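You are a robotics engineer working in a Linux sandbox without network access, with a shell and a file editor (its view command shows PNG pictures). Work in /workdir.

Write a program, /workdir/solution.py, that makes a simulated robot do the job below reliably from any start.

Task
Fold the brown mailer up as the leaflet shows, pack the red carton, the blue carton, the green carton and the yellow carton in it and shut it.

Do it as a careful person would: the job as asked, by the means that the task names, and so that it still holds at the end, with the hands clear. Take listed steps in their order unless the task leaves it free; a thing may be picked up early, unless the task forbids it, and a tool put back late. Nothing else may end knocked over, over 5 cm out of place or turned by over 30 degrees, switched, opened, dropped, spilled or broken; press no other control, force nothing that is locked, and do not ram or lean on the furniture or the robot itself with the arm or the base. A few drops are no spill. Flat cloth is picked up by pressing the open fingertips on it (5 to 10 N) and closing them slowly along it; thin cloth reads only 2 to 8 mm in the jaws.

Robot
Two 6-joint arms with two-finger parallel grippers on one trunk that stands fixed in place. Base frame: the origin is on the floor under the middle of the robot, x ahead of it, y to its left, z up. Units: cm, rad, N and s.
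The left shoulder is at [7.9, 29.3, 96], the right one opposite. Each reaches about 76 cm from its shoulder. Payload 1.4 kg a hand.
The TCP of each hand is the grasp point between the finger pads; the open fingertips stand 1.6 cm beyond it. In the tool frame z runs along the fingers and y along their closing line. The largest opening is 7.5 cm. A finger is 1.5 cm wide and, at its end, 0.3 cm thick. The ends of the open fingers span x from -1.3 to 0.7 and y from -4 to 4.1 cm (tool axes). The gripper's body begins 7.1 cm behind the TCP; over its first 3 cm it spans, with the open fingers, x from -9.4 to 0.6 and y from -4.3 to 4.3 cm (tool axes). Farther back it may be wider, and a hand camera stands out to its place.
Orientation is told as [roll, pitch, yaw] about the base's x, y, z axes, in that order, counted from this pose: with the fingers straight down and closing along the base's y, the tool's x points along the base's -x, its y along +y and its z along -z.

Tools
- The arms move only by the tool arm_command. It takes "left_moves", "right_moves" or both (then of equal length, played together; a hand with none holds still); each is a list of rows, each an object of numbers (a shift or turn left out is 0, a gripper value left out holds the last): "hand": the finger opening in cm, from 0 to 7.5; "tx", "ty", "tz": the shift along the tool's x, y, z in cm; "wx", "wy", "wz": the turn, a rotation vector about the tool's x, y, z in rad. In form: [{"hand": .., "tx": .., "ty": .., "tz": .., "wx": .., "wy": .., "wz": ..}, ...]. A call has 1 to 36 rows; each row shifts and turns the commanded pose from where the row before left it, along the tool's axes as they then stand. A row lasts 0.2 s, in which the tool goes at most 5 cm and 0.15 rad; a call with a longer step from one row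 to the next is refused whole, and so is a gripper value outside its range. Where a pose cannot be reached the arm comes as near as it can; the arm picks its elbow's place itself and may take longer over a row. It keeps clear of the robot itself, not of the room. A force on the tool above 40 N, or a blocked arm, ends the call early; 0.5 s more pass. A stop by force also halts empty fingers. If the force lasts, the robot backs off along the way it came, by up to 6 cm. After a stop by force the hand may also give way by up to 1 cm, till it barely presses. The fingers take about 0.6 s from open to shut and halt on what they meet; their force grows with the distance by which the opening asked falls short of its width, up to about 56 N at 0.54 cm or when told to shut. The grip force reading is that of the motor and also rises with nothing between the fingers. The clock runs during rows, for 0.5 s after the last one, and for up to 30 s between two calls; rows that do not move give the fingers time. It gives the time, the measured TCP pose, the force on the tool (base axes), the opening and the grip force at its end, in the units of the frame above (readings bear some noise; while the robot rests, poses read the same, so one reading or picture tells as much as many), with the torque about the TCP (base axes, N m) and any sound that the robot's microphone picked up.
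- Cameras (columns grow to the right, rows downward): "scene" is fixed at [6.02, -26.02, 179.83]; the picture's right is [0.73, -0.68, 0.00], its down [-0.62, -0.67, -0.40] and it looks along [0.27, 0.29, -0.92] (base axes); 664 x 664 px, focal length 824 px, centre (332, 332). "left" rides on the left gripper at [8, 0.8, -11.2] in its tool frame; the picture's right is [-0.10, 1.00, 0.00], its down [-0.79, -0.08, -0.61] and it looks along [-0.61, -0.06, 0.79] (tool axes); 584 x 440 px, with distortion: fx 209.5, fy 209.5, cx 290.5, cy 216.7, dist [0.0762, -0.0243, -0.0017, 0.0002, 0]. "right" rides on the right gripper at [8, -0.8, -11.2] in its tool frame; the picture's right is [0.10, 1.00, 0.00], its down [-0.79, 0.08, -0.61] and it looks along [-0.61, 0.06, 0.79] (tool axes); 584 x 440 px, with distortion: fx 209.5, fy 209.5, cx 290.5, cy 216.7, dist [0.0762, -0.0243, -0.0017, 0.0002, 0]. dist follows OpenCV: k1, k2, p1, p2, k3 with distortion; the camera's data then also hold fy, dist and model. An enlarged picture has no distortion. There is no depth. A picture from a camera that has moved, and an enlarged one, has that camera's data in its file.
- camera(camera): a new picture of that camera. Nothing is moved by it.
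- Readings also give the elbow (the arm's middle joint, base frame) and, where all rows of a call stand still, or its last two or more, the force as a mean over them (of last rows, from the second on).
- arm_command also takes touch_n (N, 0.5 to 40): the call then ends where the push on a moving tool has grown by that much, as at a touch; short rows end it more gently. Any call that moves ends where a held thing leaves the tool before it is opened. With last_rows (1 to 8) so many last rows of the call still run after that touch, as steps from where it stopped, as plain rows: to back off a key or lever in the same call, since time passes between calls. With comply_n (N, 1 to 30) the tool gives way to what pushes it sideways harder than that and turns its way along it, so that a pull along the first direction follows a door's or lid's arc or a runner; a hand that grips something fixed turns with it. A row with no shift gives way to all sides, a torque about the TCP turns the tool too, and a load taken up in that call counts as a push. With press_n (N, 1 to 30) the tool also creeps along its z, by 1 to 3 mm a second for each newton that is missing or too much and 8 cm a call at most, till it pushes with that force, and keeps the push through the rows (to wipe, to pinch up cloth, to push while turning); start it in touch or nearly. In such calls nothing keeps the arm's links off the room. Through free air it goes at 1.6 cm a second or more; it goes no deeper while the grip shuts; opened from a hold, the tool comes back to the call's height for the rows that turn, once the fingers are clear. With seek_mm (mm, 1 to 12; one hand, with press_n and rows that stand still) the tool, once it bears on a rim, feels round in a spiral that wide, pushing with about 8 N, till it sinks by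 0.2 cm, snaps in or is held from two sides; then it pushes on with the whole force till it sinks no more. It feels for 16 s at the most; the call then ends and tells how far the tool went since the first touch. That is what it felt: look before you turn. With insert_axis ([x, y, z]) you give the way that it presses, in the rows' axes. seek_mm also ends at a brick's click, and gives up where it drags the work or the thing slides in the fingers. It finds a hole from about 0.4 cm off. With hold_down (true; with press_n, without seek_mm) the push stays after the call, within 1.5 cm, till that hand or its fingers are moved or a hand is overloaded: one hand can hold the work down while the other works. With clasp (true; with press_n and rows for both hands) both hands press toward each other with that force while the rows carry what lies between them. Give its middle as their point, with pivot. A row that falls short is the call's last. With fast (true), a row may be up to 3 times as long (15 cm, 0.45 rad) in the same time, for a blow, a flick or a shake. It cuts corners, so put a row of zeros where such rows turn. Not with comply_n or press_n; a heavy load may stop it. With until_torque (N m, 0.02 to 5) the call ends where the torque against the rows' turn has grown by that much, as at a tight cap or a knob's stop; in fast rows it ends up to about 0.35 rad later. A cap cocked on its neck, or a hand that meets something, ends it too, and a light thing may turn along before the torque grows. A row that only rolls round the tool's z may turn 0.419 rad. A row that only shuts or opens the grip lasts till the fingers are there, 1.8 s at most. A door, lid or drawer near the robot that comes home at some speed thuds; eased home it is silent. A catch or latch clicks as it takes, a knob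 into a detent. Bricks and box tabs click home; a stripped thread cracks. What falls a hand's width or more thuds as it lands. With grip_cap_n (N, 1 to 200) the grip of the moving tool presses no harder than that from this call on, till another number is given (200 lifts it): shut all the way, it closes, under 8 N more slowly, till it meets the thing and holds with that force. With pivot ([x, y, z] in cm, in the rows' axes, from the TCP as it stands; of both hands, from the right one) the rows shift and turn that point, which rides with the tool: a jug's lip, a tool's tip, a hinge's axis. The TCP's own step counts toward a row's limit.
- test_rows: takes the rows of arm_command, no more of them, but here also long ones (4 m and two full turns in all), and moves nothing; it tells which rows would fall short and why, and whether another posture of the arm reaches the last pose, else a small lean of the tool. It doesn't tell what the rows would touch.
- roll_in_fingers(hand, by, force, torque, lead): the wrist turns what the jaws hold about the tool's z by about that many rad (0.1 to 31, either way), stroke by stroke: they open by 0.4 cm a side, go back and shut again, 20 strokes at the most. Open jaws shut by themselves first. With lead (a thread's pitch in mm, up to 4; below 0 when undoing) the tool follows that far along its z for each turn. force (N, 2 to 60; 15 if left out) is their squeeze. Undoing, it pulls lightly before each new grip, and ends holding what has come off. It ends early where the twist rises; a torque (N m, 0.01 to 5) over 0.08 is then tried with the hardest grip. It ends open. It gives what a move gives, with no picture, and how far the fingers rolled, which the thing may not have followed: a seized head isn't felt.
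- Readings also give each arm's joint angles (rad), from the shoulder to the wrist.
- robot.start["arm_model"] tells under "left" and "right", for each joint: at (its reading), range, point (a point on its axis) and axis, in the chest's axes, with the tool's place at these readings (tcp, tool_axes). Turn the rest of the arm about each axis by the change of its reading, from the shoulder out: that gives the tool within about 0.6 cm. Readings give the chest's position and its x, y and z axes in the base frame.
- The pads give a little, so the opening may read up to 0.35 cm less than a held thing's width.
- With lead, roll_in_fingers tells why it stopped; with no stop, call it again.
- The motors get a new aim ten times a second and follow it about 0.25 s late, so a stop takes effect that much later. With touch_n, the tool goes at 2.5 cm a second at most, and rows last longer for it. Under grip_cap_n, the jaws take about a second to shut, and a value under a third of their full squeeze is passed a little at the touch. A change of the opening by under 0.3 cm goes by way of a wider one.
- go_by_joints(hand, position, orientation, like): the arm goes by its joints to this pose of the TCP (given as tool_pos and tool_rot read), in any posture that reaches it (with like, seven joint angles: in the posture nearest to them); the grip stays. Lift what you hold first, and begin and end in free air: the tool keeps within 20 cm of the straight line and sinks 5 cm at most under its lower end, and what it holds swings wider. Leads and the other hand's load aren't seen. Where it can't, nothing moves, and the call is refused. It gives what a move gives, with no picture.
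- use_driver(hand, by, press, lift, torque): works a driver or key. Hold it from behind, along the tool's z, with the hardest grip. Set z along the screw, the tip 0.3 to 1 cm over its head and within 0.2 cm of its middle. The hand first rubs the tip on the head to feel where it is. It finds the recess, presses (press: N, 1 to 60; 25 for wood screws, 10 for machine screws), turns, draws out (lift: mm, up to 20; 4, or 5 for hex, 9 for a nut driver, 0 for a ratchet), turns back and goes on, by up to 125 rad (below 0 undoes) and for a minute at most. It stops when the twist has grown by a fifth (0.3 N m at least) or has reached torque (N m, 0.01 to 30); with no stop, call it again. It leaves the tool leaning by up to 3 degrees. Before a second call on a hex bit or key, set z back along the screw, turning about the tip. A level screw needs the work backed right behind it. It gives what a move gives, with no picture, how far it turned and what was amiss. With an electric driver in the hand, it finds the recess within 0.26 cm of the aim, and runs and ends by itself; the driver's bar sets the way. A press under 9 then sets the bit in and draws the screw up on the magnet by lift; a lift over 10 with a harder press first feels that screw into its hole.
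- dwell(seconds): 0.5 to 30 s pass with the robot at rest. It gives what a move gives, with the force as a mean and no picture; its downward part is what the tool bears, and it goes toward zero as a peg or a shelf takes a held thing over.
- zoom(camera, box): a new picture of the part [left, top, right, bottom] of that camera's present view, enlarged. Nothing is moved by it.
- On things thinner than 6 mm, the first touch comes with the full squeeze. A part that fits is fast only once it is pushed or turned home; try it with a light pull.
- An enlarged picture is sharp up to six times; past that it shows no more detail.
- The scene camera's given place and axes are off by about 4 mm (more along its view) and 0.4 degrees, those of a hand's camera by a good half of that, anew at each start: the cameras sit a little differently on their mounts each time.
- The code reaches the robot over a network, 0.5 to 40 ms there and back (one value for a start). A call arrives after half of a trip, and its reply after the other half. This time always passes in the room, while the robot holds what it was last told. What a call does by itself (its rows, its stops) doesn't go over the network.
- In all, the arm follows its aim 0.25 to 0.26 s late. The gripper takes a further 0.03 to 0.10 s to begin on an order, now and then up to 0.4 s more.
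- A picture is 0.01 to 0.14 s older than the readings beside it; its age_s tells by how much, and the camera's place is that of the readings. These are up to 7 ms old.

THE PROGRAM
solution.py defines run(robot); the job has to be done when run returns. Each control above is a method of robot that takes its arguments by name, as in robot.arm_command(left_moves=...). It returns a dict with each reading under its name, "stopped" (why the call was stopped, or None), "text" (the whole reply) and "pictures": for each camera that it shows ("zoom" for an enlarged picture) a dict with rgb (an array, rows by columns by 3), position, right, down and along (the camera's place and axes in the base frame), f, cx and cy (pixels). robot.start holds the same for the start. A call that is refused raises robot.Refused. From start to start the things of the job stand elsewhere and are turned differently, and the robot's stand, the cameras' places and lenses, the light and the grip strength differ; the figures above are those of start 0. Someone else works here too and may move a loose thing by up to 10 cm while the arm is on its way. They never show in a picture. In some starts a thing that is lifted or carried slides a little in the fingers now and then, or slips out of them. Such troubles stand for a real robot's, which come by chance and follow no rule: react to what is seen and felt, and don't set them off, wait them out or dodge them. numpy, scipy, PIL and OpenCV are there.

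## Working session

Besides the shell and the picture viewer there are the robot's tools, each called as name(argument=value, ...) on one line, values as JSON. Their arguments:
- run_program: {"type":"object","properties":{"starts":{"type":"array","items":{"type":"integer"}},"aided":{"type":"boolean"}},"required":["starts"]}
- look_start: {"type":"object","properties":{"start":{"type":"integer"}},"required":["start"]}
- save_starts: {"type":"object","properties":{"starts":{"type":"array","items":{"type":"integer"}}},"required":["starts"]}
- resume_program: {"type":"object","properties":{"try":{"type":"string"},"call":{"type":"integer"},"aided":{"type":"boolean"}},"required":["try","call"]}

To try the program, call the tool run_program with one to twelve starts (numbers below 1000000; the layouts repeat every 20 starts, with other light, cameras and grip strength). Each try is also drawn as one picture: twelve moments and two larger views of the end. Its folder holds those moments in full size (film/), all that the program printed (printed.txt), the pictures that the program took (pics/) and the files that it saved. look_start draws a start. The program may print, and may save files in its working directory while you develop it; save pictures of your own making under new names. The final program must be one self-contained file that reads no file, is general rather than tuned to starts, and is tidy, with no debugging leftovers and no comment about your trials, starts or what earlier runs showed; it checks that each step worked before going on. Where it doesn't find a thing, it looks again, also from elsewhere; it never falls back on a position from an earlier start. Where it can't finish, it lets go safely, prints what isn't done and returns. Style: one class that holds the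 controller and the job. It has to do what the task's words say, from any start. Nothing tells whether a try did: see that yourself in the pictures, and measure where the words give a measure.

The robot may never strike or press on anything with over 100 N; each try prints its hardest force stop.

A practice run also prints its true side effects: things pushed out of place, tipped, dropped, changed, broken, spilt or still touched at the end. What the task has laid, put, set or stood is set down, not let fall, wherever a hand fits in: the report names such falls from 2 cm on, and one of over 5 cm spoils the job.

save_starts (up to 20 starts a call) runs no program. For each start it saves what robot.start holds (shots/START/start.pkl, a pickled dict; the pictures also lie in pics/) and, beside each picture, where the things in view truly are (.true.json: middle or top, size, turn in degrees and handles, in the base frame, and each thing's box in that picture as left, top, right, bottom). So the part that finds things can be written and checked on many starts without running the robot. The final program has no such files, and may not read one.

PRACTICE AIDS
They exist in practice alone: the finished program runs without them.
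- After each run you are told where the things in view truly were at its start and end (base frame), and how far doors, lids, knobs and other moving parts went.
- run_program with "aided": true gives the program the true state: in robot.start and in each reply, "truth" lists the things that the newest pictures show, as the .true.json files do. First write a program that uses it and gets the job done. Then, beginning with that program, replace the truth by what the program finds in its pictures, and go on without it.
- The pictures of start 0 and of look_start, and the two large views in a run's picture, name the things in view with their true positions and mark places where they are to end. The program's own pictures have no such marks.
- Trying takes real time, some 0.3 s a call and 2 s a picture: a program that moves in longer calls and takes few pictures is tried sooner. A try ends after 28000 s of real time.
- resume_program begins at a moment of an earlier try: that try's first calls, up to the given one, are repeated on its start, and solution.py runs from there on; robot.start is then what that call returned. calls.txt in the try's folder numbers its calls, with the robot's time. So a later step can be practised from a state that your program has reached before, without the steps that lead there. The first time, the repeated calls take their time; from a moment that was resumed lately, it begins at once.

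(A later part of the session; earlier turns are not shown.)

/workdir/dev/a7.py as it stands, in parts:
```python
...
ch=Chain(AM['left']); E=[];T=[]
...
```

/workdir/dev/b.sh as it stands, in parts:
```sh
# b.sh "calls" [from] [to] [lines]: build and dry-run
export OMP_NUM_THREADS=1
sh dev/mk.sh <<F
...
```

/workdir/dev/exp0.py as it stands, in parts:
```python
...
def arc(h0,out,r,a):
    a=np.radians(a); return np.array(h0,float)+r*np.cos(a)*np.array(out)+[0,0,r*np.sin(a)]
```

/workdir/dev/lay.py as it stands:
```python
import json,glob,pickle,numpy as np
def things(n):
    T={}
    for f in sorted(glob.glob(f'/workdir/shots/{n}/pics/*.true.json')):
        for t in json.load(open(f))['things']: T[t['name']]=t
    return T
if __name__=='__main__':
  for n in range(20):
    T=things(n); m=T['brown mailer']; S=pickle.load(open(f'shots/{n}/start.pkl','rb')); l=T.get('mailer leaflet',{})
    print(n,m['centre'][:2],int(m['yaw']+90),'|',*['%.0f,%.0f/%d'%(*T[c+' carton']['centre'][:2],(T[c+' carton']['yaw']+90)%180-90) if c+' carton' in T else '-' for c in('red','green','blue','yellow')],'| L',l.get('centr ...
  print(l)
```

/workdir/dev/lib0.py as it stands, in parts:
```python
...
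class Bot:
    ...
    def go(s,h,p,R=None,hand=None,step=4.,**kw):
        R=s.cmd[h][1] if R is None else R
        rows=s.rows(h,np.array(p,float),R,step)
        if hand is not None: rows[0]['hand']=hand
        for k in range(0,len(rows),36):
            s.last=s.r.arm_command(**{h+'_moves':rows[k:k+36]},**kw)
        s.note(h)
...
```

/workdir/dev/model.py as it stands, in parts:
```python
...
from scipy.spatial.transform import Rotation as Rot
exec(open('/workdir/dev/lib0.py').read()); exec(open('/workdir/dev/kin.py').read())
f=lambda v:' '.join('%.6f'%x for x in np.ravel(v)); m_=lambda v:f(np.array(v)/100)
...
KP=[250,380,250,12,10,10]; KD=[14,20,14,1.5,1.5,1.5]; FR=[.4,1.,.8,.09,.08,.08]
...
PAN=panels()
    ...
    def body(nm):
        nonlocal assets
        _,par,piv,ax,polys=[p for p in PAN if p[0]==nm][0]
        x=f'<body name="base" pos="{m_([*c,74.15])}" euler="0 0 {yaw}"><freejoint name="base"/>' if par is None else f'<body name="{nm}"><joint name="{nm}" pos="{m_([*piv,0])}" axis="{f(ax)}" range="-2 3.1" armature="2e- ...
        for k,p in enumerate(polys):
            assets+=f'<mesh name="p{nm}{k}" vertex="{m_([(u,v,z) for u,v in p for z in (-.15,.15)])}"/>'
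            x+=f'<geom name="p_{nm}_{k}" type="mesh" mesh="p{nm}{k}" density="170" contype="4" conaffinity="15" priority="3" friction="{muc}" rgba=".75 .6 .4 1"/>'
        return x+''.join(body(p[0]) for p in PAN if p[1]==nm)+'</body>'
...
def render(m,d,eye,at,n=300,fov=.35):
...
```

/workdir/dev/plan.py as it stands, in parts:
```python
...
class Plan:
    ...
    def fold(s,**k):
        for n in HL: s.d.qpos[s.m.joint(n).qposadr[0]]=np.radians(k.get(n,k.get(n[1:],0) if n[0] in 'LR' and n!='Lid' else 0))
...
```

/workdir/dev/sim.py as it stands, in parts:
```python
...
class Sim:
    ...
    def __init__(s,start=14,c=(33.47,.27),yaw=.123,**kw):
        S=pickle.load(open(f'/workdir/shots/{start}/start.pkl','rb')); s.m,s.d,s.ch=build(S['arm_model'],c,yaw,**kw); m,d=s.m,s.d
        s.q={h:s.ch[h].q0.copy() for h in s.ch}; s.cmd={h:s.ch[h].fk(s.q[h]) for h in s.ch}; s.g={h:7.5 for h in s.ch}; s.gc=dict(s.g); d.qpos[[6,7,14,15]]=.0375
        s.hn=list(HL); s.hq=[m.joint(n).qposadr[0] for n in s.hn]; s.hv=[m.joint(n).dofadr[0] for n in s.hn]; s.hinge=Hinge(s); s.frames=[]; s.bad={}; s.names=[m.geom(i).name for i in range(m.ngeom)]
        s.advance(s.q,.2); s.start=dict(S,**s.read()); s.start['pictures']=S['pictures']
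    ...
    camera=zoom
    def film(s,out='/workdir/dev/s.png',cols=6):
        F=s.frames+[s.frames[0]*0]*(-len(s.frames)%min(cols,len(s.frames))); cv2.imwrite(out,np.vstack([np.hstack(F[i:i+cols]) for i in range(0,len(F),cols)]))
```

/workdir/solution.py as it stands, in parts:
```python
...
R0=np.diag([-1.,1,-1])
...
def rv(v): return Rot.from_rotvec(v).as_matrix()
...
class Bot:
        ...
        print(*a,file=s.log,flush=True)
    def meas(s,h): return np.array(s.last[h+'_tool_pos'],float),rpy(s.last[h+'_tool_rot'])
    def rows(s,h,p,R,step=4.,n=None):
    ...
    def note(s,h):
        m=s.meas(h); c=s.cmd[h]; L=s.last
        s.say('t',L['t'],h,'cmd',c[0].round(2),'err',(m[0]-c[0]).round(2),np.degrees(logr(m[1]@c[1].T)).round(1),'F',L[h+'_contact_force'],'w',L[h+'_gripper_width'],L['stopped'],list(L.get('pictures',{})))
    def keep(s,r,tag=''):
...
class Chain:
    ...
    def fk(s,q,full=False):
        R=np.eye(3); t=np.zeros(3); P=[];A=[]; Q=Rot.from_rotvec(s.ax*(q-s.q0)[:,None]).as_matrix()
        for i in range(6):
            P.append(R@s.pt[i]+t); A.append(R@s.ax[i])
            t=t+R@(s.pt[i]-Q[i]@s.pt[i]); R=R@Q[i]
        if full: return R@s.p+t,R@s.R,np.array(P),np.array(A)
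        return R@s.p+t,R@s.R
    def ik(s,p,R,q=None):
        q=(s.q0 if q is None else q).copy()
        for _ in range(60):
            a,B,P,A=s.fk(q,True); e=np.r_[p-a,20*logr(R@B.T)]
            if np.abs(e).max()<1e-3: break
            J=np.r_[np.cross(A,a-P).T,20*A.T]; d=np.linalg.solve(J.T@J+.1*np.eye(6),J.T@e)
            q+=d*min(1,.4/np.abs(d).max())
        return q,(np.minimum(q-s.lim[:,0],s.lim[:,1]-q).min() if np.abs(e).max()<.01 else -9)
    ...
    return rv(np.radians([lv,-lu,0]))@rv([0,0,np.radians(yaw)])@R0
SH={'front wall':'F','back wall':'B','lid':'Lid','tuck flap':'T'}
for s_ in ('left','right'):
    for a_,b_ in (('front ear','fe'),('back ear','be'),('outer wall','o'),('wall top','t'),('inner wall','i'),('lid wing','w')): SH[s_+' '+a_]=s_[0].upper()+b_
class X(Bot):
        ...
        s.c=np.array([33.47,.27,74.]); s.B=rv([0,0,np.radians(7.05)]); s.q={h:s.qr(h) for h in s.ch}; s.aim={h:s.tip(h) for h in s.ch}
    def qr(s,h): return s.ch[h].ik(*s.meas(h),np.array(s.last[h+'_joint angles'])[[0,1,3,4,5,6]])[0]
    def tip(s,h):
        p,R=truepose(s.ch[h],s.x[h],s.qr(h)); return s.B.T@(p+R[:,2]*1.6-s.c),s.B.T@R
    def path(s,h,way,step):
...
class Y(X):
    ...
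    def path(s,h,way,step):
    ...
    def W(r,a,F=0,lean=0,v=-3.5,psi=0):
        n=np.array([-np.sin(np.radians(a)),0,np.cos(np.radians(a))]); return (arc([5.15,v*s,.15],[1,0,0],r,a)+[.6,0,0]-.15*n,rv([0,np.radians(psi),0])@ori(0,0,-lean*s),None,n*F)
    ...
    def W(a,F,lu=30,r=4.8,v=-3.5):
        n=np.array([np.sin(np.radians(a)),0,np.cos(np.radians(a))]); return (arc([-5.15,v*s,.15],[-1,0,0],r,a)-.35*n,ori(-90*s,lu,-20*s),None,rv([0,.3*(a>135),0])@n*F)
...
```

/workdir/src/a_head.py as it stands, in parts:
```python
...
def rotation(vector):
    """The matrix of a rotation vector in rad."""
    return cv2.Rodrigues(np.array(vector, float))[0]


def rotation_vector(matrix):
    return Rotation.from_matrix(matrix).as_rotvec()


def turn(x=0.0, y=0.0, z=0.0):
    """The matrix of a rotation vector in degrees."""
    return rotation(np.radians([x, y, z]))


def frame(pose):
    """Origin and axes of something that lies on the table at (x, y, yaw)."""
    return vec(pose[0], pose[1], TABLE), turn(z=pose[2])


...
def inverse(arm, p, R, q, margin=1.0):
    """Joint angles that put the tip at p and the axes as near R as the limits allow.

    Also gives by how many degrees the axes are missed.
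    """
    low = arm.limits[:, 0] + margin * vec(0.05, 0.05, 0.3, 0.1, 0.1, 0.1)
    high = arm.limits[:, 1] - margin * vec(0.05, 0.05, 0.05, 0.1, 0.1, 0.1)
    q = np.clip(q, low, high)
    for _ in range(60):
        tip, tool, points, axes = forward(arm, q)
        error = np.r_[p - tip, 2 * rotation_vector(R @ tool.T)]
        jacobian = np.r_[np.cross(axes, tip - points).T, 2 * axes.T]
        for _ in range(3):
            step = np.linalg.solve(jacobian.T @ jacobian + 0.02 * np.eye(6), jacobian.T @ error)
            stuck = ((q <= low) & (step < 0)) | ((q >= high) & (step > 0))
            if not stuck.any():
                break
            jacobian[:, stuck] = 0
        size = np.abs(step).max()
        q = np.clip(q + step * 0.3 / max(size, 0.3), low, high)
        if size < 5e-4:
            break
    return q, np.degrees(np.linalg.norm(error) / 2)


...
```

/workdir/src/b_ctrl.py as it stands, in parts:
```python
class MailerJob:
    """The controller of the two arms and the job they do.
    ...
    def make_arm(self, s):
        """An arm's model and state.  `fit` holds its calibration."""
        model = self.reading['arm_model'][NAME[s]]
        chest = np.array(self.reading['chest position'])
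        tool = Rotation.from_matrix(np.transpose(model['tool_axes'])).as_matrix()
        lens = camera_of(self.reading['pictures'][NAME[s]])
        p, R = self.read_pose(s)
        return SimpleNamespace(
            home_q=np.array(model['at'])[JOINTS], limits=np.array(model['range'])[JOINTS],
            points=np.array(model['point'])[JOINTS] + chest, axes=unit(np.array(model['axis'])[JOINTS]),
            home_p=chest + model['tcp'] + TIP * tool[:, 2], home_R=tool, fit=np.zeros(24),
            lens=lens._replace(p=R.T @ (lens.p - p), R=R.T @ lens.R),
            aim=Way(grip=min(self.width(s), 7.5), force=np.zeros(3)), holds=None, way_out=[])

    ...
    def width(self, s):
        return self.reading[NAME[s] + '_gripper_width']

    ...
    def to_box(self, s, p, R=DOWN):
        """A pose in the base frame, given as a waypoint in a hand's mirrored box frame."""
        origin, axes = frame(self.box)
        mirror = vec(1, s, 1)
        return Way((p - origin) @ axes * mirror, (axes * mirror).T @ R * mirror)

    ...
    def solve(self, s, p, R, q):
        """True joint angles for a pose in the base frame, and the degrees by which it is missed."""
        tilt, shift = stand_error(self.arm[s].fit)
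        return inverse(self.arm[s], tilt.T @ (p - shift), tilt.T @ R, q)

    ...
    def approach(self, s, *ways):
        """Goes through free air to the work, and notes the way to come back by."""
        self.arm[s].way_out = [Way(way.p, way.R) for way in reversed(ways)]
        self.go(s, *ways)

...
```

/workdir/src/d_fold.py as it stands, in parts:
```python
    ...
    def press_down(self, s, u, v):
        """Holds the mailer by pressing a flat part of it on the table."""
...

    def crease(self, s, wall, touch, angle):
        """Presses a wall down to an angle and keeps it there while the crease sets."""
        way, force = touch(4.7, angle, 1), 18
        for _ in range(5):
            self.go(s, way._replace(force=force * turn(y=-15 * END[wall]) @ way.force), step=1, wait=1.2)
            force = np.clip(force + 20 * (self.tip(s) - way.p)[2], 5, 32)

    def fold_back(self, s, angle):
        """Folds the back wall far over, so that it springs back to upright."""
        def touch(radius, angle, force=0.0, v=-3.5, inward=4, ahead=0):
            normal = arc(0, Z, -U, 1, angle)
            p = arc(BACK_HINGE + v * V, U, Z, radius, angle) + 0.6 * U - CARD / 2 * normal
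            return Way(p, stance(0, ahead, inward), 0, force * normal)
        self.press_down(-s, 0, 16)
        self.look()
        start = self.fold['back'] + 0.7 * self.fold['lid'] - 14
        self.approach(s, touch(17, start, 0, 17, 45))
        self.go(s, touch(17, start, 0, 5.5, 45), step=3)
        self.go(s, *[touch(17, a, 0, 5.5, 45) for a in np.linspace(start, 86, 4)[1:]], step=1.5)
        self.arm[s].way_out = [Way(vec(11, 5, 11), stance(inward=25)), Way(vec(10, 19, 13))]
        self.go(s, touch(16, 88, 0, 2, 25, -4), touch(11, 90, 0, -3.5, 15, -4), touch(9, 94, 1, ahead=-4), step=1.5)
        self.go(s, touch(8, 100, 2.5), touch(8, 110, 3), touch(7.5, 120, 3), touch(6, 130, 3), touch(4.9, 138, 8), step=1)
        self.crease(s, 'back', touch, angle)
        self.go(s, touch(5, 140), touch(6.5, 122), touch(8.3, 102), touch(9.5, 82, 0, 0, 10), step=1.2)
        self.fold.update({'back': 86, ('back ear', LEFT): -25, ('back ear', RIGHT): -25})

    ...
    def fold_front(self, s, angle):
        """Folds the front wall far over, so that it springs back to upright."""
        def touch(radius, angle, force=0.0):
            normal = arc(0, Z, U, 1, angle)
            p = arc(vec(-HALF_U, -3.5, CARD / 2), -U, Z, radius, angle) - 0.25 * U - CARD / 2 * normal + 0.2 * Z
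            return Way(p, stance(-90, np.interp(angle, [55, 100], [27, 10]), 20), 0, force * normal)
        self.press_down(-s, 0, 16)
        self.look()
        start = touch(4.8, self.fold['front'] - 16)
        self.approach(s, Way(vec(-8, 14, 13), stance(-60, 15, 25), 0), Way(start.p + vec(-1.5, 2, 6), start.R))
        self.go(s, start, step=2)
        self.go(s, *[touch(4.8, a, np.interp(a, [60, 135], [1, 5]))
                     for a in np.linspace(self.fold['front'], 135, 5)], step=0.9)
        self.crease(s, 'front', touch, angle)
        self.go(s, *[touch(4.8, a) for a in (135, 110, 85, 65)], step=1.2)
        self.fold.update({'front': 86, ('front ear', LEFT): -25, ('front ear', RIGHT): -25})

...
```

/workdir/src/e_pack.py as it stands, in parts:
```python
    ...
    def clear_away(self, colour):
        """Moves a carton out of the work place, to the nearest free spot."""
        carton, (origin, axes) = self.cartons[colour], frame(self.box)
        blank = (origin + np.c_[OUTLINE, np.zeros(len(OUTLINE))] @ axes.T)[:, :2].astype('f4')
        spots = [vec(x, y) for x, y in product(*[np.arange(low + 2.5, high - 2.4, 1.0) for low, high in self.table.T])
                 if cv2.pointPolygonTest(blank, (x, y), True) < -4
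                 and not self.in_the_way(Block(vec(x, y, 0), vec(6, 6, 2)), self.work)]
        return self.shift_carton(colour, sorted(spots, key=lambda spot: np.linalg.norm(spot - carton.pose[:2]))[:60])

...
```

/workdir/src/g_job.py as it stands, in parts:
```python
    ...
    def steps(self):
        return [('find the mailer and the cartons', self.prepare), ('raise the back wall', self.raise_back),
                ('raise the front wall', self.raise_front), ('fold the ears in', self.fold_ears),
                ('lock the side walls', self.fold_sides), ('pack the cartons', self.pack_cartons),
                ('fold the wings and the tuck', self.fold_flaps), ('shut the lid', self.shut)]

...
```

```bash
cd /workdir/src; cat > a_model.py <<'E'
def between(first, second, part):
    """The waypoint a part of the way from one to another."""
    return Way(first.p + part * (second.p - first.p),
               rotation(part * rotation_vector(second.R @ first.R.T)) @ first.R, second.grip)


def corners(middle, half):
    return middle + np.array(list(product((-1, 1), repeat=3))) * half


def hand_parts(grip):
    """The corners of the convex parts of a hand, in its tool axes from the tip."""
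    sections = [(0, -0.55, 0.2), (-2.7, -3.15, 0.75), (-4.8, -5.3, 1.5), (-6.6, -9.4, 2.2), (-7.8, -9.4, 2.4)]
    parts = [np.array([(x, side * (grip / 2 + y), z) for z, back, thick in pair for x in (0.6, back) for y in (0, thick)])
             for side in SIDES for pair in zip(sections, sections[1:])]
    return parts + [corners(vec(-4.4, 0, -8.6), vec(5, 4.3, 0.8)), corners(vec(-4.4, 0, -16), vec(3.2, 3.2, 7)),
                    corners(vec(8.7, 0, -13.8), vec(1.4, 2, 1.4)), corners(vec(3, 0, -13.8), vec(5, 1, 0.8))]


def hand_points(grip):
    """Points all over a hand, in its tool axes from the tip."""
    return np.vstack([(part + part[:, None]).reshape(-1, 3) / 2 for part in hand_parts(grip)])


# A box that stands on the table: its (x, y, yaw) and its length, width and height.
Block = namedtuple('Block', 'pose size')


def block_points(block):
    origin, axes = frame(block.pose)
    return origin + np.array(list(product((-0.5, 0, 0.5), (-0.5, 0, 0.5), (0, 1)))) * block.size @ axes.T


def gap(points, block):
    """How far the nearest of some points is outside a block."""
    origin, axes = frame(block.pose)
    return (np.abs((points - origin) @ axes) - block.size * vec(0.5, 0.5, 1)).max(1).min()


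# A panel of the flat blank: what it hangs on, a point and the axis of that hinge, and its outline.
Panel = namedtuple('Panel', 'parent pivot axis outline')


def make_panels():
    def flat(*points):
        return np.array([(u, v, 0.0) for u, v in points])

    def doubled(mirror, *points):
        return np.r_[flat(*points), flat(*points)[::-1] * (1 - 2 * mirror)]
    panels = {
        'base': Panel(None, None, None, doubled(V, (-HALF_U, HALF_V), (HALF_U, HALF_V))),
        'front': Panel('base', -HALF_U * U, V, doubled(V, (-HALF_U, 8.53), (-10.62, 8.53), (-10.62, 1.08),
                                                       (-10.08, 0.93), (-9.6, 0.4))),
        'back': Panel('base', HALF_U * U, -V, doubled(V, (HALF_U, 8.53), (10.65, 8.53))),
        'lid': Panel('back', 10.65 * U, -V, doubled(V, (10.65, 7.75), (20.55, 7.75))),
        'tuck': Panel('lid', 20.55 * U, -V, doubled(V, (20.55, 7.25), (23.15, 7.25), (24, 7.08), (24.72, 6.6),
                                                    (25.2, 5.88), (25.37, 5.03)))}
    ear = flat((10.43, 8.53), (10.27, 10.75), (8.83, 13.22), (5.8, 13.22), (5.42, 12.85), (5.42, 8.53))
    wing = flat((10.87, 7.75), (11, 8.4), (11.35, 9.2), (11.85, 9.9), (12.8, 10.8), (13.85, 11.55), (15, 12.3),
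                (18.25, 12.3), (19.85, 7.75))
    for s in SIDES:
        for name, parent, v, outline in (
                ('front ear', 'front', EAR_V, ear * (1 - 2 * U)), ('back ear', 'back', EAR_V, ear),
                ('outer', 'base', HALF_V, doubled(U, (HALF_U, HALF_V), (5.28, 9.4), (5.28, 14.38))),
                ('top', ('outer', s), 14.33, doubled(U, (4.87, 14.38), (4.84, 15))),
                ('inner', ('top', s), 15, doubled(U, (4.84, 15), (4.56, 20.31), (1, 20.31), (0.8, 20.6))),
                ('wing', 'lid', WING_V, wing)):
            panels[name, s] = Panel(parent, s * v * V, s * U, outline * vec(1, s, 1))
    return panels


PANELS = make_panels()
HINGES = list(PANELS)[1:]


E
cat > a_see.py <<'E'
# A camera: place, axes (right, down, along), focal length, centre, distortion and picture size.
Camera = namedtuple('Camera', 'p R f centre dist size')


def camera_of(picture):
    axes = np.column_stack([picture['right'], picture['down'], picture['along']])
    return Camera(np.array(picture['position'], float), Rotation.from_matrix(axes).as_matrix(),
                  vec(picture['f'], picture.get('fy', picture['f'])), vec(picture['cx'], picture['cy']) - 0.5,
                  picture.get('dist'), np.array(picture['rgb'].shape[1::-1]))


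E
: > c_see.py
python3 - <<'E'
s=open('e_pack.py').read()
s=s.replace("""        blank = (origin + np.c_[OUTLINE, np.zeros(len(OUTLINE))] @ axes.T)[:, :2].astype('f4')
""","""        blank = [(origin + panel.outline @ axes.T)[:, :2].astype('f4') for panel in PANELS.values()]
""").replace("if cv2.pointPolygonTest(blank, (x, y), True) < -4","if max(cv2.pointPolygonTest(outline, (x, y), True) for outline in blank) < -4")
open('e_pack.py','w').write(s)
E
cat > z_dev.py <<'E'


# ======================================================================== DEV
import pickle, sys, base64, traceback, os
np.set_printoptions(suppress=True, linewidth=250, precision=2)
TN = {'front wall': 'front', 'back wall': 'back', 'lid': 'lid', 'tuck flap': 'tuck'}
SH = {'front': 'F', 'back': 'B', 'lid': 'Lid', 'tuck': 'T'}
for s_ in SIDES:
    for a_, b_, c_ in (('front ear', 'front ear', 'fe'), ('back ear', 'back ear', 'be'), ('outer wall', 'outer', 'o'), ('wall top', 'top', 't'), ('inner wall', 'inner', 'i'), ('lid wing', 'wing', 'w')):
        TN[NAME[s_] + ' ' + a_] = (b_, s_); SH[b_, s_] = NAME[s_][0].upper() + c_
fm = lambda v, d=1: ','.join('%.*f' % (d, x + 0) for x in v)
class Tap:
    def __init__(t, r, job): t.r = r; t.job = job; t.start = r.start; t.Refused = r.Refused; t.n = 0
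    def __getattr__(t, k):
        def f(**kw):
            t.n += 1; out = getattr(t.r, k)(**kw); t.job.absorb(out); t.job.keep(k, kw, out); return out
        return f
class Dev(MailerJob):
    def __init__(s, robot):
        s.log = open('log.txt', 'w'); s.T = dict(fold=dict.fromkeys(HINGES, 0.), cartons={}); s.shown = dict(s.T['fold']); s.recs = []; s.stand_in = hasattr(robot, 'snap')
        tap = Tap(robot, s)
        if STATE:
            d = pickle.loads(base64.b64decode(STATE)); tap.n = d.pop('n'); s.__dict__.update(thaw(d)); s.robot = tap
        else: MailerJob.__init__(s, tap)
        s.absorb(robot.start)
    def say(s, *a): print(*a, file=s.log, flush=True)
    def absorb(s, out):
        s.fresh = set()
        for t in out.get('truth', []):
            if t['name'] == 'brown mailer': s.T['box'] = vec(*t['centre'][:2], (t['yaw'] + 180) % 180 - 90); s.T['z'] = t['centre'][2] - 74; s.T['tilt'] = t['tilt']; s.fresh.add('box')
            elif 'now' in t: s.T['fold'][TN[t['name'][13:]]] = t['now']; s.fresh.add(TN[t['name'][13:]])
            elif t['name'].endswith('carton'): s.T['cartons'][t['name'][:-7]] = t
    def keep(s, k, kw, out):
        if k in ('zoom', 'camera') and out.get('pictures') and SAVE:
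            pic = dict(list(out['pictures'].values())[0]); pic['rgb'] = cv2.imencode('.png', pic['rgb'])[1]
            os.makedirs('rec', exist_ok=True); pickle.dump(dict(n=s.robot.n, k=k, kw=kw, pic=pic, truth=out.get('truth'), T=s.T, state=s.state()), open('rec/%04d.pkl' % s.robot.n, 'wb'))
    def tr(s, full=False):
        if 'box' not in s.T: return ''
        o = 'box %s/%.0f' % (fm(s.T['box']), s.T['tilt'])
        for k, a in s.T['fold'].items():
            if abs(a - s.shown[k]) > 2 or (full and abs(a) > 1.5): o += ' %s=%.0f' % (SH[k], a); s.shown[k] = a
        return o
    def caller(s):
        f = sys._getframe(2)
        while f.f_code.co_name in ('go', 'move', 'settle'): f = f.f_back
        return f.f_code.co_name
    def move(s, ways, **kw):
        try: MailerJob.move(s, ways, **kw)
        finally:
            h = list(ways)[0]; L = s.reading; a = s.aim(h).p; F = s.to_box(h, frame(s.box)[0] + L[NAME[h] + '_contact_force']).p; st = s.solve(h, *s.arm[h].aim[:2], s.arm[h].q)[1]
            s.say('%d %.0f %s %s @%s e%s F%s w%.2f' % (s.robot.n, L['t'], s.caller(), NAME[h][0], fm(a), fm(s.tip(h) - a), fm(F, 0), s.width(h)), 'STRAIN%d' % st if st > 4 else '', s.tr())
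            if s.stand_in and s.caller() in SNAP: s.robot.r.snap(s.caller())
    def play(s, rows, options):
        out = MailerJob.play(s, rows, options); x = [l for l in s.reading['text'].split('\n') if 'heard' in l or 'HIT' in l]
        if out[0] or x: s.say('  !!', (out[0] or '')[:110], *x)
        return out
    def state(s):
        return freeze({k: v for k, v in s.__dict__.items() if k not in ('log', 'recs', 'robot', 'stand_in')} | dict(n=s.robot.n, reading={k: v for k, v in s.reading.items() if k != 'pictures'}))
    def mark(s, name):
        pickle.dump(s.state(), open('state_%s.pkl' % name, 'wb')); s.say('== MARK', name, 'call', s.robot.n, 't', s.reading['t'], s.tr(True))
        if s.stand_in: s.robot.r.dump(name)
    def until(s, what, *a, **k):
        s.say('--', what); MailerJob.until(s, what, *a, **k)
    def true_cartons(s):
        return {c: Block(vec(*t['centre'][:2], t['yaw']), CARTON) for c, t in s.T['cartons'].items()}
    def survey(s):
        if not s.stand_in: return MailerJob.survey(s)
        s.box = s.T['box']; s.cartons = s.true_cartons(); o, A = frame(s.box)
        P = np.vstack([o + p.outline @ A.T for p in PANELS.values()] + [block_points(c) for c in s.cartons.values()])[:, :2]; s.table = np.array([P.min(0), P.max(0)])
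    def look(s, *hinges):
        if s.stand_in: s.robot.zoom()
        elif TRUTH: s.views()
        else: MailerJob.look(s, *hinges)
        if TRUTH or s.stand_in: s.box = s.T['box'] + NOISE * np.random.randn(3) * [.1, .1, .5]; s.fold.update(s.T['fold']); s.say('  look', s.tr(), *['[%s=%.0f]' % (SH[h], s.fold[h]) for h in hinges])
        else: s.say('  look', fm(s.box), *['[%s=%.0f]' % (SH[h], s.fold[h]) for h in hinges], *(['| err', fm(s.box - s.T['box'])] + ['%s%+.0f' % (SH[h], s.fold[h] - a) for h, a in s.T['fold'].items() if abs(s.fold[h] - a) > 3] if 'box' in s.T else []))
    def find_cartons(s, *a):
        if s.stand_in or TRUTH: s.look(); s.cartons = s.true_cartons()
        else: MailerJob.find_cartons(s, *a)
        s.say('  cartons', *['%s %s/%.0f' % (c, fm(s.to_box(1, frame(b.pose)[0]).p[:2]), (b.pose[2] - s.box[2]) % 180) for c, b in s.cartons.items()])
    def find_carton(s, colour, h):
        if s.stand_in: s.cartons = s.true_cartons()
        elif TRUTH: s.view(h, frame(s.cartons[colour].pose)[0] + Z, 8); s.cartons = s.true_cartons()
        else: MailerJob.find_carton(s, colour, h)
def freeze(x):
    if isinstance(x, SimpleNamespace): return ('__ns', freeze(vars(x)))
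    if hasattr(x, '_fields'): return ('__nt', type(x).__name__, [freeze(v) for v in x])
    if isinstance(x, dict): return {k: freeze(v) for k, v in x.items()}
    return [freeze(v) for v in x] if isinstance(x, list) else x
def thaw(x):
    if isinstance(x, tuple) and len(x) and isinstance(x[0], str):
        if x[0] == '__ns': return SimpleNamespace(**thaw(x[1]))
        if x[0] == '__nt': return globals()[x[1]](*thaw(x[2]))
    if isinstance(x, dict): return {k: thaw(v) for k, v in x.items()}
    return [thaw(v) for v in x] if isinstance(x, list) else x
STATE = None; TRUTH = True; SAVE = True; NOISE = 0; SNAP = (); FIRST = 0; LAST = 8; EXTRA = None
def run(robot):
    j = Dev(robot); globals()['print'] = lambda *a, **k: __import__('builtins').print(*a, **(k or dict(file=j.log, flush=True)))
    try:
        for k, (name, step) in list(enumerate(j.steps()))[FIRST:LAST]:
            step(); j.mark(k + 1)
        if EXTRA: EXTRA(j)
    except Exception:
        j.say('FAILED', ''.join(traceback.format_exc().splitlines(True)[-1 if sys.exc_info()[0] is RuntimeError else -8:]))
    j.say('END', j.tr(True))
E
cat > build.py <<'E'
"""build.py [final | key=value ...]  (state=path embeds a saved state; x=file appends a file)"""
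import sys,base64
def build(args):
    src=''.join(open('/workdir/src/'+f+'.py').read() for f in 'a_head a_model a_see b_ctrl c_see d_fold e_pack f_lid g_job'.split())
    if 'final' in args: return src
    src+=open('/workdir/src/z_dev.py').read()
    for a in args:
        k,v=a.split('=',1)
        src+='STATE=%r\n'%base64.b64encode(open(v,'rb').read()).decode() if k=='state' else open(v).read() if k=='x' else a+'\n'
    return src
if __name__=='__main__': s=build(sys.argv[1:]); compile(s,'s','exec'); open('/workdir/solution.py','w').write(s)
E
cd ../dev; cat > sim2.py <<'E'
"""stand-in v2: python3 sim2.py START FIRST LAST [key=value..]"""
import os,sys; os.environ['OMP_NUM_THREADS']='1'; sys.path[:0]=['/workdir/dev','/workdir/src']
import model
from model import *
from lay import things
rect=lambda a,b,c,d:[(a,c),(b,c),(b,d),(a,d)]
for k,p in enumerate(PAN):
    if p[0]=='base': PAN[k]=(*p[:4],[rect(-5.15,-1.08,-8.83,8.83),rect(1.08,5.15,-8.83,8.83),rect(-1.08,1.08,-7.94,7.94),rect(-1.08,1.08,8.41,8.83),rect(-1.08,1.08,-8.83,-8.41)])
    if p[0][1:]=='i': p[4].append(np.array([(-1,20.3),(1,20.3),(.8,20.58),(-.8,20.58)])*[1,1 if p[0][0]=='L' else -1])
LONG=dict(F='front wall',B='back wall',Lid='lid',T='tuck flap',**{s[0].upper()+b:s+' '+a for s in('left','right') for a,b in (('front ear','fe'),('back ear','be'),('outer wall','o'),('wall top','t'),('inner wall','i'),('lid wing','w'))})
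HL=dict(F=17,B=17,Lid=15.4,T=14.5,**{s+k:v for s in 'LR' for k,v in dict(fe=5,be=5,o=10.3,t=9.7,i=9.7,w=9).items()})
COL=dict(red='.8 .1 .1',green='.1 .6 .2',blue='.1 .2 .8',yellow='.9 .8 .1')
class Sim:
    class Refused(Exception): pass
    def __init__(s,start):
        s.n=start; S=pickle.load(open(f'/workdir/shots/{start}/start.pkl','rb')); T=things(start%20); b=T['brown mailer']; x=''
        for c in COL:
            t=T[c+' carton']; x+=f'<body name="{c}" pos="{m_(t["centre"])}" euler="0 0 {np.radians(t["yaw"])}"><freejoint/><geom name="c_{c}" type="box" size=".031 .016 .01" mass=".025" contype="4" conaffinity="15" priority="1" friction=".4" rgba="{COL[c]} 1"/></body>'
        s.m,s.d,s.ch=build(S['arm_model'],b['centre'][:2],np.radians(b['yaw']+90),x,mu=.6); m,d=s.m,s.d
        s.names=[m.geom(i).name for i in range(m.ngeom)]; m.geom_priority[[n[:2] in('l_','r_') for n in s.names]]=4
        s.q={h:s.ch[h].q0.copy() for h in s.ch}; s.cmd={h:s.ch[h].fk(s.q[h]) for h in s.ch}; s.g={h:7.5 for h in s.ch}; s.gc=dict(s.g); d.qpos[[6,7,14,15]]=.0375
        s.hn=list(HL); J=[m.joint(n) for n in s.hn]; s.hq=[j.qposadr[0] for j in J]; s.hv=[j.dofadr[0] for j in J]; s.hj=[j.id for j in J]; s.M=np.array(list(HL.values()))*.01
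        s.top=np.full(len(J),.23); s.set=np.zeros(len(J)); s.lock=np.full(len(J),np.nan); m.dof_damping[s.hv]=.02*s.M; s.frames=[]; s.bad={}; s.snd=''; s.hinge(0)
        s.advance(s.q,.2); s.start=dict(S,**s.read()); s.start['pictures']=S['pictures']
    def hinge(s,dt):
        q=s.d.qpos[s.hq]; top=s.top=np.maximum(s.top,abs(q)); e=.23+.42*(top-.23); e2=np.maximum(.23,.38*top+.065); sg=np.sign(s.set+1e-9)
        s.set=np.clip(s.set,q-np.where(sg>0,e,np.minimum(e,.5)),q+np.where(sg>0,np.minimum(e,.5),e)); s.set+=(np.clip(s.set,q-e2,q+e2)-s.set)*dt/2.5
        k=s.M*(.85+.35*np.exp(-(top-.23)/.6))/e; L=np.isfinite(s.lock)
        s.m.qpos_spring[s.hq]=np.where(L,s.lock,s.set); s.m.jnt_stiffness[s.hj]=np.where(L,3,k); s.m.dof_frictionloss[s.hv]=.05*s.M
        for S in 'LR':
            i=[s.hn.index(S+n) for n in 'oti']; o,t,ii=np.degrees(q[i])
            if not L[i[0]] and t>=79.5 and abs(t+ii-180)<4 and abs(o-90)<5: s.lock[i]=q[i]; s.snd='heard: click\n'
    def advance(s,q,T):
        n=max(1,int(round(T/.01))); d=s.d
        for k in range(1,n+1):
            for h,o in (('left',0),('right',7)):
                d.ctrl[o:o+6]=s.q[h]+(q[h]-s.q[h])*k/n; s.gc[h]+=np.clip(s.g[h]-s.gc[h],-.125,.125); d.ctrl[o+6]=(s.gc[h]-(.25 if s.gc[h]==0 else 0))/200
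            mujoco.mj_step(s.m,d,10); s.hinge(.01)
            if k%10==0:
                for a,b in d.contact.geom:
                    a,b=sorted((s.names[a],s.names[b]))
                    if (a[:2]=='l_' and b[:2]=='r_') or a=='beam' or any(x[:2] in('l_','r_') and x[2:4] not in('f1','f-') for x in (a,b)): s.bad[a+':'+b]=1
        s.q=dict(q)
    def read(s):
        d=s.d; r=dict(t=round(d.time,1),stopped=None,text=s.snd,pictures={}); s.snd=''
        for h,o in (('left',0),('right',8)):
            q=d.qpos[o:o+6].copy(); p,R,P,A=s.ch[h].fk(q,True); J=np.r_[np.cross(A,p-P).T/100,A.T]; W=np.linalg.solve(J.T,(q-s.q[h])*KP)
            r.update({h+'_tool_pos':p.round(2).tolist(),h+'_tool_rot':Rot.from_matrix(R@R0).as_euler('xyz').round(3).tolist(),h+'_joint angles':np.insert(q,2,0).tolist(),h+'_gripper_width':round((d.qpos[o+6]+d.qpos[o+7])*100,2),h+'_contact_force':W[:3].round(1).tolist()})
        def th(n,b,off):
            b=d.body(b); M=b.xmat.reshape(3,3); return dict(name=n,centre=b.xpos*100,yaw=np.degrees(np.arctan2(-M[0,1],M[1,1]))+off,tilt=np.degrees(np.arccos(min(1,M[2,2]))))
        r['truth']=[th('brown mailer','base',-90)]+[th(c+' carton',c,0) for c in COL]+[dict(name='brown mailer '+LONG[n],now=np.degrees(d.qpos[i])) for n,i in zip(s.hn,s.hq)]
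        if s.bad: r['text']+='HIT '+' '.join(list(s.bad)[:4]); s.bad={}
        return r
    def arm_command(s,left_moves=(),right_moves=(),grip_cap_n=None):
        M={h:m for h,m in dict(left=left_moves,right=right_moves).items() if m}; stop=None
        for h in M:
            if grip_cap_n: s.m.actuator_forcerange[6 if h=='left' else 13]=np.array([-2,2])*min(56,grip_cap_n)
        for k in range(max(map(len,M.values()))):
            q=dict(s.q)
            for h in M:
                r=M[h][k]; p,R=s.cmd[h]; t=[r.get(a,0) for a in('tx','ty','tz')]; w=[r.get(a,0) for a in('wx','wy','wz')]; assert np.linalg.norm(t)<=5 and np.linalg.norm(w)<=.15
                s.cmd[h]=(p+R@t,R@rv(w)); q[h],mg=s.ch[h].ik(*s.cmd[h],s.q[h]); s.g[h]=r.get('hand',s.g[h])
            s.advance(q,.2)
        s.advance(s.q,.5); return s.read()
    KEYS='q cmd g gc top set lock'.split()
    def dump(s,n): pickle.dump((s.d.qpos.copy(),s.d.time,[getattr(s,k) for k in s.KEYS]),open(f'sim_{n}.pkl','wb'))
    def load(s,n):
        s.d.qpos[:],s.d.time,v=pickle.load(open(f'sim_{n}.pkl','rb')); s.__dict__.update(zip(s.KEYS,v)); s.hinge(0); s.advance(s.q,.2); s.start.update(s.read(),pictures=s.start['pictures'])
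    def dwell(s,seconds): s.advance(s.q,seconds); return s.read()
    def snap(s,tag=''):
        c=s.d.body('base').xpos*100+[0,0,5]; im=np.vstack([render(s.m,s.d,c+e,c,220,.3) for e in s.eyes]); cv2.putText(im,'%.0f %s'%(s.d.time,tag),(3,12),0,.45,(0,255,255)); s.frames.append(im)
    eyes=([-50,8,38],[-8,-60,18])
    def zoom(s,**k): return s.read()
    def film(s,out='/workdir/dev/s.png',cols=6):
        F=s.frames[:12]; F=F+[F[0]*0]*(-len(F)%min(cols,len(F))); cv2.imwrite(out,np.vstack([np.hstack(F[i:i+cols]) for i in range(0,len(F),cols)]))
if __name__=='__main__':
    from build import build as mk
    n,a,b=map(int,sys.argv[1:4]); os.makedirs(f'/tmp/s{n}',exist_ok=True); os.chdir(f'/tmp/s{n}'); r=Sim(n); args=[f'FIRST={a}',f'LAST={b}']+sys.argv[4:]
    if a: r.load(a); args.append(f'state=state_{a}.pkl')
    src=mk(args); open('sol.py','w').write(src); G={'__name__':'sol'}; exec(compile(src,'sol.py','exec'),G); G['run'](r)
    if r.frames: r.film()
E
cat > v.sh <<'E'
# v.sh LOG : brief view
grep -v " withdraw [lr] \| approach [lr] \|^  look box[^[]*$" $1 | cut -c1-${2:-170}
E
time python3 sim2.py 14 0 3; sh v.sh /tmp/s14/log.txt
```

```text
== MARK 1 call 2 t 4.2 box 33.5,0.3,7.0/0
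-- lifting the back wall
4 9 press_down r @6.5,5.0,0.3 e0.0,0.0,-0.0 F-2,1,26 w-0.10  box 33.5,0.3,6.9/0
6 11 pry_ear l @7.3,14.2,1.0 e-0.0,0.0,-0.0 F2,0,3 w-0.09  box 33.6,0.3,6.5/0
7 13 pry_ear l @7.3,14.0,0.0 e0.1,0.1,-0.2 F2,0,3 w-0.09  box 33.6,0.4,6.3/0
8 14 pry_ear l @7.3,13.5,0.0 e0.1,0.3,-0.2 F-5,12,2 w-0.11  box 33.6,0.3,6.2/0
9 18 pry_ear l @7.3,12.3,3.2 e0.3,-1.5,0.1 F-1,2,-3 w-0.09  box 33.7,0.3,5.9/0 Lbe=14
10 19 pry_ear l @7.3,14.5,3.7 e0.3,-0.2,-0.0 F6,-4,-1 w-0.09  box 33.7,0.3,5.7/0
  look box 33.8,0.3,5.4/0 [Lbe=14]
15 24 lift_back l @7.0,12.1,1.6 e-0.0,0.0,-0.0 F1,1,3 w4.00  box 33.9,0.4,5.0/0
16 27 lift_back l @7.0,9.2,1.4 e0.1,0.2,-0.2 F-0,1,3 w0.20  box 33.9,0.2,5.4/0 Lbe=58
17 28 pinch l @7.0,9.2,1.4 e0.0,0.2,-0.2 F-1,0,3 w0.19  box 33.8,0.2,5.8/0
22 41 lift_back l @4.6,9.2,2.4 e0.2,-0.2,0.4 F2,-1,5 w0.22  box 35.5,-1.0,15.2/2 B=58 Lid=-0 Lbe=51
23 43 lift_back l @5.9,9.2,2.3 e0.1,-0.1,0.1 F-5,1,2 w0.22  box 34.3,-0.5,9.9/1 B=28 Lbe=57
24 44 carry l @5.9,9.2,2.3 e0.1,-0.1,0.1 F-6,0,2 w0.22  box 35.2,-0.3,3.6/1
  look box 35.0,-1.5,4.7/0 [B=28] [Lbe=32]
-- folding the back
30 52 press_down r @-0.0,16.0,0.3 e0.0,0.0,-0.1 F0,0,25 w-0.10  box 35.0,-1.6,4.7/0
33 55 fold_back l @22.3,5.5,3.9 e-0.2,-0.1,-0.0 F-45,7,-0 w-0.09  box 35.2,-1.7,5.0/0
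34 59 fold_back l @7.1,5.5,17.1 e0.3,0.0,-0.0 F9,-1,1 w-0.09  box 34.8,-1.7,6.2/2 B=78 Lid=7
  !!  HIT p_Rw_0:r_rail l_rail:p_T_0
35 61 fold_back l @5.3,-3.5,9.1 e0.3,-0.4,-0.0 F-26,26,-8 w-0.09  box 34.4,-1.8,7.4/0 B=87 Lid=5
36 64 fold_back l @2.2,-3.5,3.5 e-1.4,0.3,0.2 F4,-3,9 w-0.09  box 34.0,-1.8,8.8/0 B=138 Lid=2 Lbe=-3 Rbe=-6
37 66 crease l @1.8,-3.5,2.8 e-2.1,0.3,-0.6 F3,-4,8 w-0.09  box 34.0,-1.8,8.8/0 B=158 Lbe=-75 Rbe=-75
38 68 crease l @1.8,-3.5,2.8 e-1.4,0.5,-0.3 F-2,1,3 w-0.09  box 34.0,-1.8,8.8/0 B=150 Lbe=-62 Rbe=-62
39 70 crease l @1.8,-3.5,2.8 e-1.1,0.5,-0.2 F-2,1,3 w-0.09  box 34.0,-1.8,8.8/0 B=148 Lbe=-57 Rbe=-57
40 72 crease l @1.8,-3.5,2.8 e-1.0,0.5,-0.2 F-2,1,3 w-0.09  box 34.0,-1.8,8.8/0
41 74 crease l @1.8,-3.5,2.8 e-0.9,0.5,-0.2 F-1,1,3 w-0.09  box 34.0,-1.8,8.8/0
  !!  HIT l_cam:p_T_0
42 77 fold_back l @7.2,-0.0,9.5 e0.1,0.1,0.0 F11,-9,2 w-0.09  box 33.9,-1.8,9.0/0 B=89 Lbe=-37 Rbe=-37
  look box 34.0,-1.9,8.9/0 [B=89]
== MARK 2 call 45 t 80.5 box 34.0,-1.9,8.9/0 B=89 Lbe=-37 Rbe=-37 Rt=-2 Ri=2
-- lifting the front wall
51 90 hold_lid l @5.4,6.2,8.0 e-0.0,-0.0,0.0 F-4,4,4 w5.00  box 34.0,-1.9,8.9/0
52 91 pinch l @5.4,6.2,8.0 e0.2,-0.0,0.0 F-4,3,3 w0.27  box 34.6,-1.8,9.2/0
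53 92 carry l @5.4,6.2,8.0 e0.1,0.0,0.0 F-7,-2,2 w0.27  box 35.5,0.5,-0.0/0 Lid=-0
54 94 lift_front l @10.4,6.2,6.0 e0.3,-0.3,0.7 F-13,-8,4 w0.27  box 36.0,0.1,0.1/30 B=80 Lbe=-18 Rbe=-34
56 100 lift_front r @-5.9,3.5,7.9 e-0.0,0.0,-0.0 F-4,5,4 w6.00  box 35.8,0.3,0.0/32
57 101 pinch r @-5.9,3.5,7.9 e0.4,-0.2,0.5 F-2,4,3 w0.24  box 35.8,0.5,-0.4/36 F=10 B=84 Lbe=-15 Rbe=-19
61 113 lift_front r @-4.5,3.5,3.6 e0.0,-0.2,0.1 F-5,2,2 w0.24  box 35.3,0.5,0.5/7 F=95 B=88 Lbe=-37 Rbe=-37
62 115 lift_front r @-6.8,3.5,2.9 e-0.1,0.0,-0.1 F1,-0,5 w0.24  box 34.9,0.4,-0.8/4 F=56
  look box 34.9,0.3,-0.7/0 [F=52]
-- folding the front
68 125 press_down l @-0.0,16.0,0.3 e0.1,0.0,-0.1 F1,0,25 w-0.10  box 34.9,0.3,-0.7/0
  !!  HIT beam:r_rail
71 131 fold_front r @-9.3,-3.5,3.1 e0.1,0.1,0.0 F-1,6,3 w-0.09  box 34.9,0.3,-0.7/0
72 133 fold_front r @-2.1,-3.5,3.9 e0.3,-0.2,0.1 F-8,5,4 w-0.10  box 35.5,0.3,1.0/0 F=132 Lfe=-2 Rfe=-2
73 136 crease r @-1.5,-3.5,3.0 e0.5,-0.3,-0.1 F-7,2,12 w-0.10  box 35.5,0.3,1.1/0 F=148 Lfe=-13 Rfe=-13
74 138 crease r @-1.5,-3.5,3.0 e0.3,-0.2,-0.2 F-6,2,11 w-0.10  box 35.5,0.3,1.1/0
75 139 crease r @-1.5,-3.5,3.0 e0.0,-0.1,-0.2 F-4,1,8 w-0.10  box 35.5,0.3,1.1/0 F=146
76 142 crease r @-1.5,-3.5,3.0 e-0.4,0.0,-0.2 F-4,1,7 w-0.10  box 35.5,0.3,1.2/0 F=141 Lfe=-7 Rfe=-7
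77 143 crease r @-1.5,-3.5,3.0 e-0.6,0.0,-0.2 F-4,2,5 w-0.10  box 35.6,0.3,1.5/0 F=138 Lfe=-5 Rfe=-5
78 146 fold_front r @-7.6,-3.5,4.6 e-0.1,-0.0,-0.0 F4,-6,-2 w-0.09  box 35.7,0.3,1.7/0 F=86 Lfe=-0 Rfe=-0
  look box 35.7,0.3,1.8/0 [F=86]
== MARK 3 call 81 t 150.5 box 35.7,0.3,1.8/0 F=86 B=88 Lbe=-37 Li=2 Rbe=-37
END box 35.7,0.3,1.8/0 F=86 B=88 Lbe=-37 Li=2 Rbe=-37
real	0m30.062s
user	0m29.698s
sys	0m0.121s
```

```bash
cd /workdir/src; cat > ../dev/ed.py <<'E'
def ed(f,*pairs):
    f='/workdir/src/'+f+'.py'; s=open(f).read()
    for a,b in zip(pairs[::2],pairs[1::2]):
        assert a in s,('missing',a); s=s.replace(a,b)
    open(f,'w').write(s)
def fn(f,name,new):
    "replace a whole function/method"
    import re
    f='/workdir/src/'+f+'.py'; s=open(f).read(); m=re.search(r'^( *)def '+name+r'\(',s,re.M); ind=len(m.group(1))
    e=re.search(r'\n\n+(?= {0,%d}\S|\Z)'%ind,s[m.start():]); end=m.start()+e.start() if e else len(s)
    open(f,'w').write(s[:m.start()]+new.strip('\n')+s[end:] if new else s[:m.start()]+s[m.start()+e.end():])
E
cd ../dev; python3 - <<'E'
from ed import *
ed('a_head',"vec(0.05, 0.05, 0.3, 0.1","vec(0.05, 0.05, 0.75, 0.1")
fn('d_fold','crease','''
    def crease(self, s, wall, touch, angle):
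        """Presses a wall down to an angle and keeps it there while the crease sets."""
        end, way = END[wall], touch(4.7, angle, 1)
        force, held = 10, 0
        for _ in range(10):
            self.go(s, way._replace(force=force * turn(y=-15 * end) @ way.force), step=1, wait=1)
            u, _, z = arc(0, end * U, Z, 4.7, angle) + self.tip(s) - way.p
            short = angle - np.degrees(np.arctan2(z, end * u))
            force = np.clip(force + np.clip(1.1 * short, -4, 7), 4, 31)
            held += short < 2
            if held == 4:
                break
''')
ed('d_fold',"self.press_down(-s, 0, 16)","self.press_down(-s, -1, 17)",
"""v=-3.5, inward=4, ahead=0""","""v=-3, inward=8, ahead=0""",
"""self.fold['lid'] - 14
        self.approach(s, touch(17, start, 0, 17, 45))
        self.go(s, touch(17, start, 0, 5.5, 45), step=3)
        self.go(s, *[touch(17, a, 0, 5.5, 45) for a in np.linspace(start, 86, 4)[1:]], step=1.5)
""","""self.fold['lid'] - 13
        self.approach(s, touch(17, start + 20, 0, 18, 50, 25), touch(17, start, 0, 13, 50, 28))
        self.go(s, touch(17, start, 0, 5.8, 50, 28), step=2.5)
        self.go(s, *[touch(17, a, 0, 5.8, 50, (110 - a) / 3.3) for a in np.linspace(start, 86, 5)[1:]], step=1.5)
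""",
"""touch(16, 88, 0, 2, 25, -4), touch(11, 90, 0, -3.5, 15, -4), touch(9, 94, 1, ahead=-4), step=1.5)
        self.go(s, touch(8, 100, 2.5), touch(8, 110, 3), touch(7.5, 120, 3), touch(6, 130, 3), touch(4.9, 138, 8), step=1)
""","""touch(16, 88, 0, 2, 35, -3), touch(11, 90, 0, -2, 28, -4), touch(9, 94, 1, -3, 26, -4), step=1.5)
        self.go(s, touch(8, 100, 2, inward=22), touch(8, 110, 2.2, inward=16), touch(7.5, 120, 2.3),
                touch(6, 130, 2.7), touch(4.9, 137, 4), step=1)
""","touch(9.5, 82, 0, 0, 10)","touch(9.5, 82, 0, 0, 22)",
"""[55, 100], [27, 10]""","""[55, 100], [20, 10]""","self.fold['front'] - 16","self.fold['front'] - 20","start.p + vec(-1.5, 2, 6)","start.p + vec(0, 2, 6)")
E
python3 sim2.py 14 0 6; sh v.sh /tmp/s14/log.txt | grep "HIT\|STRAIN\|MARK [23]\|F-\?[234][0-9]\|crease" | head -30;  sh v.sh /tmp/s14/log.txt | sed -n '/MARK 3/,$p' | sed 's/  box [^ ]*//'
```

```text
  !!  HIT l_rail:p_T_0
  !!  HIT l_stalk:p_T_0 l_cam:p_T_0
  !!  HIT l_cam:p_T_0 l_stalk:p_T_0
37 66 crease l @1.8,-3.0,2.8 e-1.6,-0.3,0.6 F2,-1,17 w-0.09  box 33.6,-1.8,10.4/0 B=143 Lid=-28 Lbe=-10 Rbe=-9
  !!  HIT l_cam:p_T_0 l_stalk:p_T_0
38 68 crease l @1.8,-3.0,2.8 e-1.7,-0.2,0.6 F1,-2,13 w-0.09  box 33.6,-1.8,10.3/0
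  !!  HIT l_cam:p_T_0 l_stalk:p_T_0
39 69 crease l @1.8,-3.0,2.8 e-1.6,-0.2,0.6 F-2,1,11 w-0.09  box 33.6,-1.8,10.3/0
  !!  HIT l_cam:p_T_0 l_stalk:p_T_0
40 71 crease l @1.8,-3.0,2.8 e-1.6,-0.2,0.6 F-2,1,12 w-0.09  box 33.6,-1.8,10.3/0 Lbe=-8
  !!  HIT l_cam:p_T_0 l_stalk:p_T_0 l_rail:p_T_0
  !!  HIT l_rail:p_T_0
  !!  HIT l_cam:p_T_0
51 89 crease l @1.4,-3.0,2.0 e-0.7,0.1,0.0 F1,-1,12 w-0.10  box 33.2,-1.7,11.0/0 B=156 Lbe=-70 Rbe=-28
52 91 crease l @1.4,-3.0,2.0 e-0.6,0.1,-0.0 F1,-1,9 w-0.10  box 33.2,-1.7,11.0/0 Rbe=-34
53 92 crease l @1.4,-3.0,2.0 e-0.4,0.1,-0.0 F-0,1,7 w-0.10  box 33.2,-1.7,11.0/0 B=154 Lbe=-67 Rbe=-39
54 94 crease l @1.4,-3.0,2.0 e-0.3,0.1,-0.0 F-0,1,6 w-0.10  box 33.2,-1.7,11.0/0 Rbe=-63
  !!  HIT l_cam:p_T_0 l_stalk:p_T_0 l_rail:p_T_0
== MARK 2 call 58 t 100.2 box 33.2,-1.6,10.9/0 B=91 Lid=-12 Lbe=-37 Rbe=-31 Ri=2
86 155 crease r @-1.5,-3.5,3.0 e-0.0,-0.3,0.0 F-6,3,11 w-0.10  box 36.0,-0.4,2.3/0 F=141 Lfe=-8 Rfe=-8
87 157 crease r @-1.5,-3.5,3.0 e-0.4,-0.2,-0.1 F-5,1,10 w-0.10  box 36.1,-0.4,2.6/0 F=139
88 158 crease r @-1.5,-3.5,3.0 e-0.6,-0.1,-0.2 F-3,-1,10 w-0.10  box 36.2,-0.4,3.2/0 Lfe=-5 Rfe=-5
89 160 crease r @-1.5,-3.5,3.0 e-0.6,0.1,-0.4 F-4,-2,9 w-0.10  box 36.5,-0.4,3.9/0 F=136
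98 177 crease r @-1.0,-3.5,2.1 e-0.9,1.0,-0.9 F-6,4,1 w-0.09  box 36.8,-0.5,5.2/0
99 179 crease r @-1.0,-3.5,2.1 e-0.7,0.8,-0.8 F-1,0,-2 w-0.09  box 36.9,-0.5,5.2/0
100 180 crease r @-1.0,-3.5,2.1 e-0.5,0.6,-0.6 F-1,0,-2 w-0.09  box 36.9,-0.5,5.3/0
101 182 crease r @-1.0,-3.5,2.1 e-0.5,0.6,-0.6 F-1,0,-2 w-0.09  box 36.9,-0.5,5.3/0
110 199 crease r @-1.0,-3.5,2.1 e-0.9,1.0,-0.8 F-6,4,1 w-0.09  box 37.0,-0.6,5.7/0
111 200 crease r @-1.0,-3.5,2.1 e-0.7,0.8,-0.8 F-1,0,-2 w-0.09  box 37.0,-0.6,5.8/0
112 202 crease r @-1.0,-3.5,2.1 e-0.5,0.6,-0.6 F-1,0,-2 w-0.09  box 37.0,-0.6,5.8/0
```

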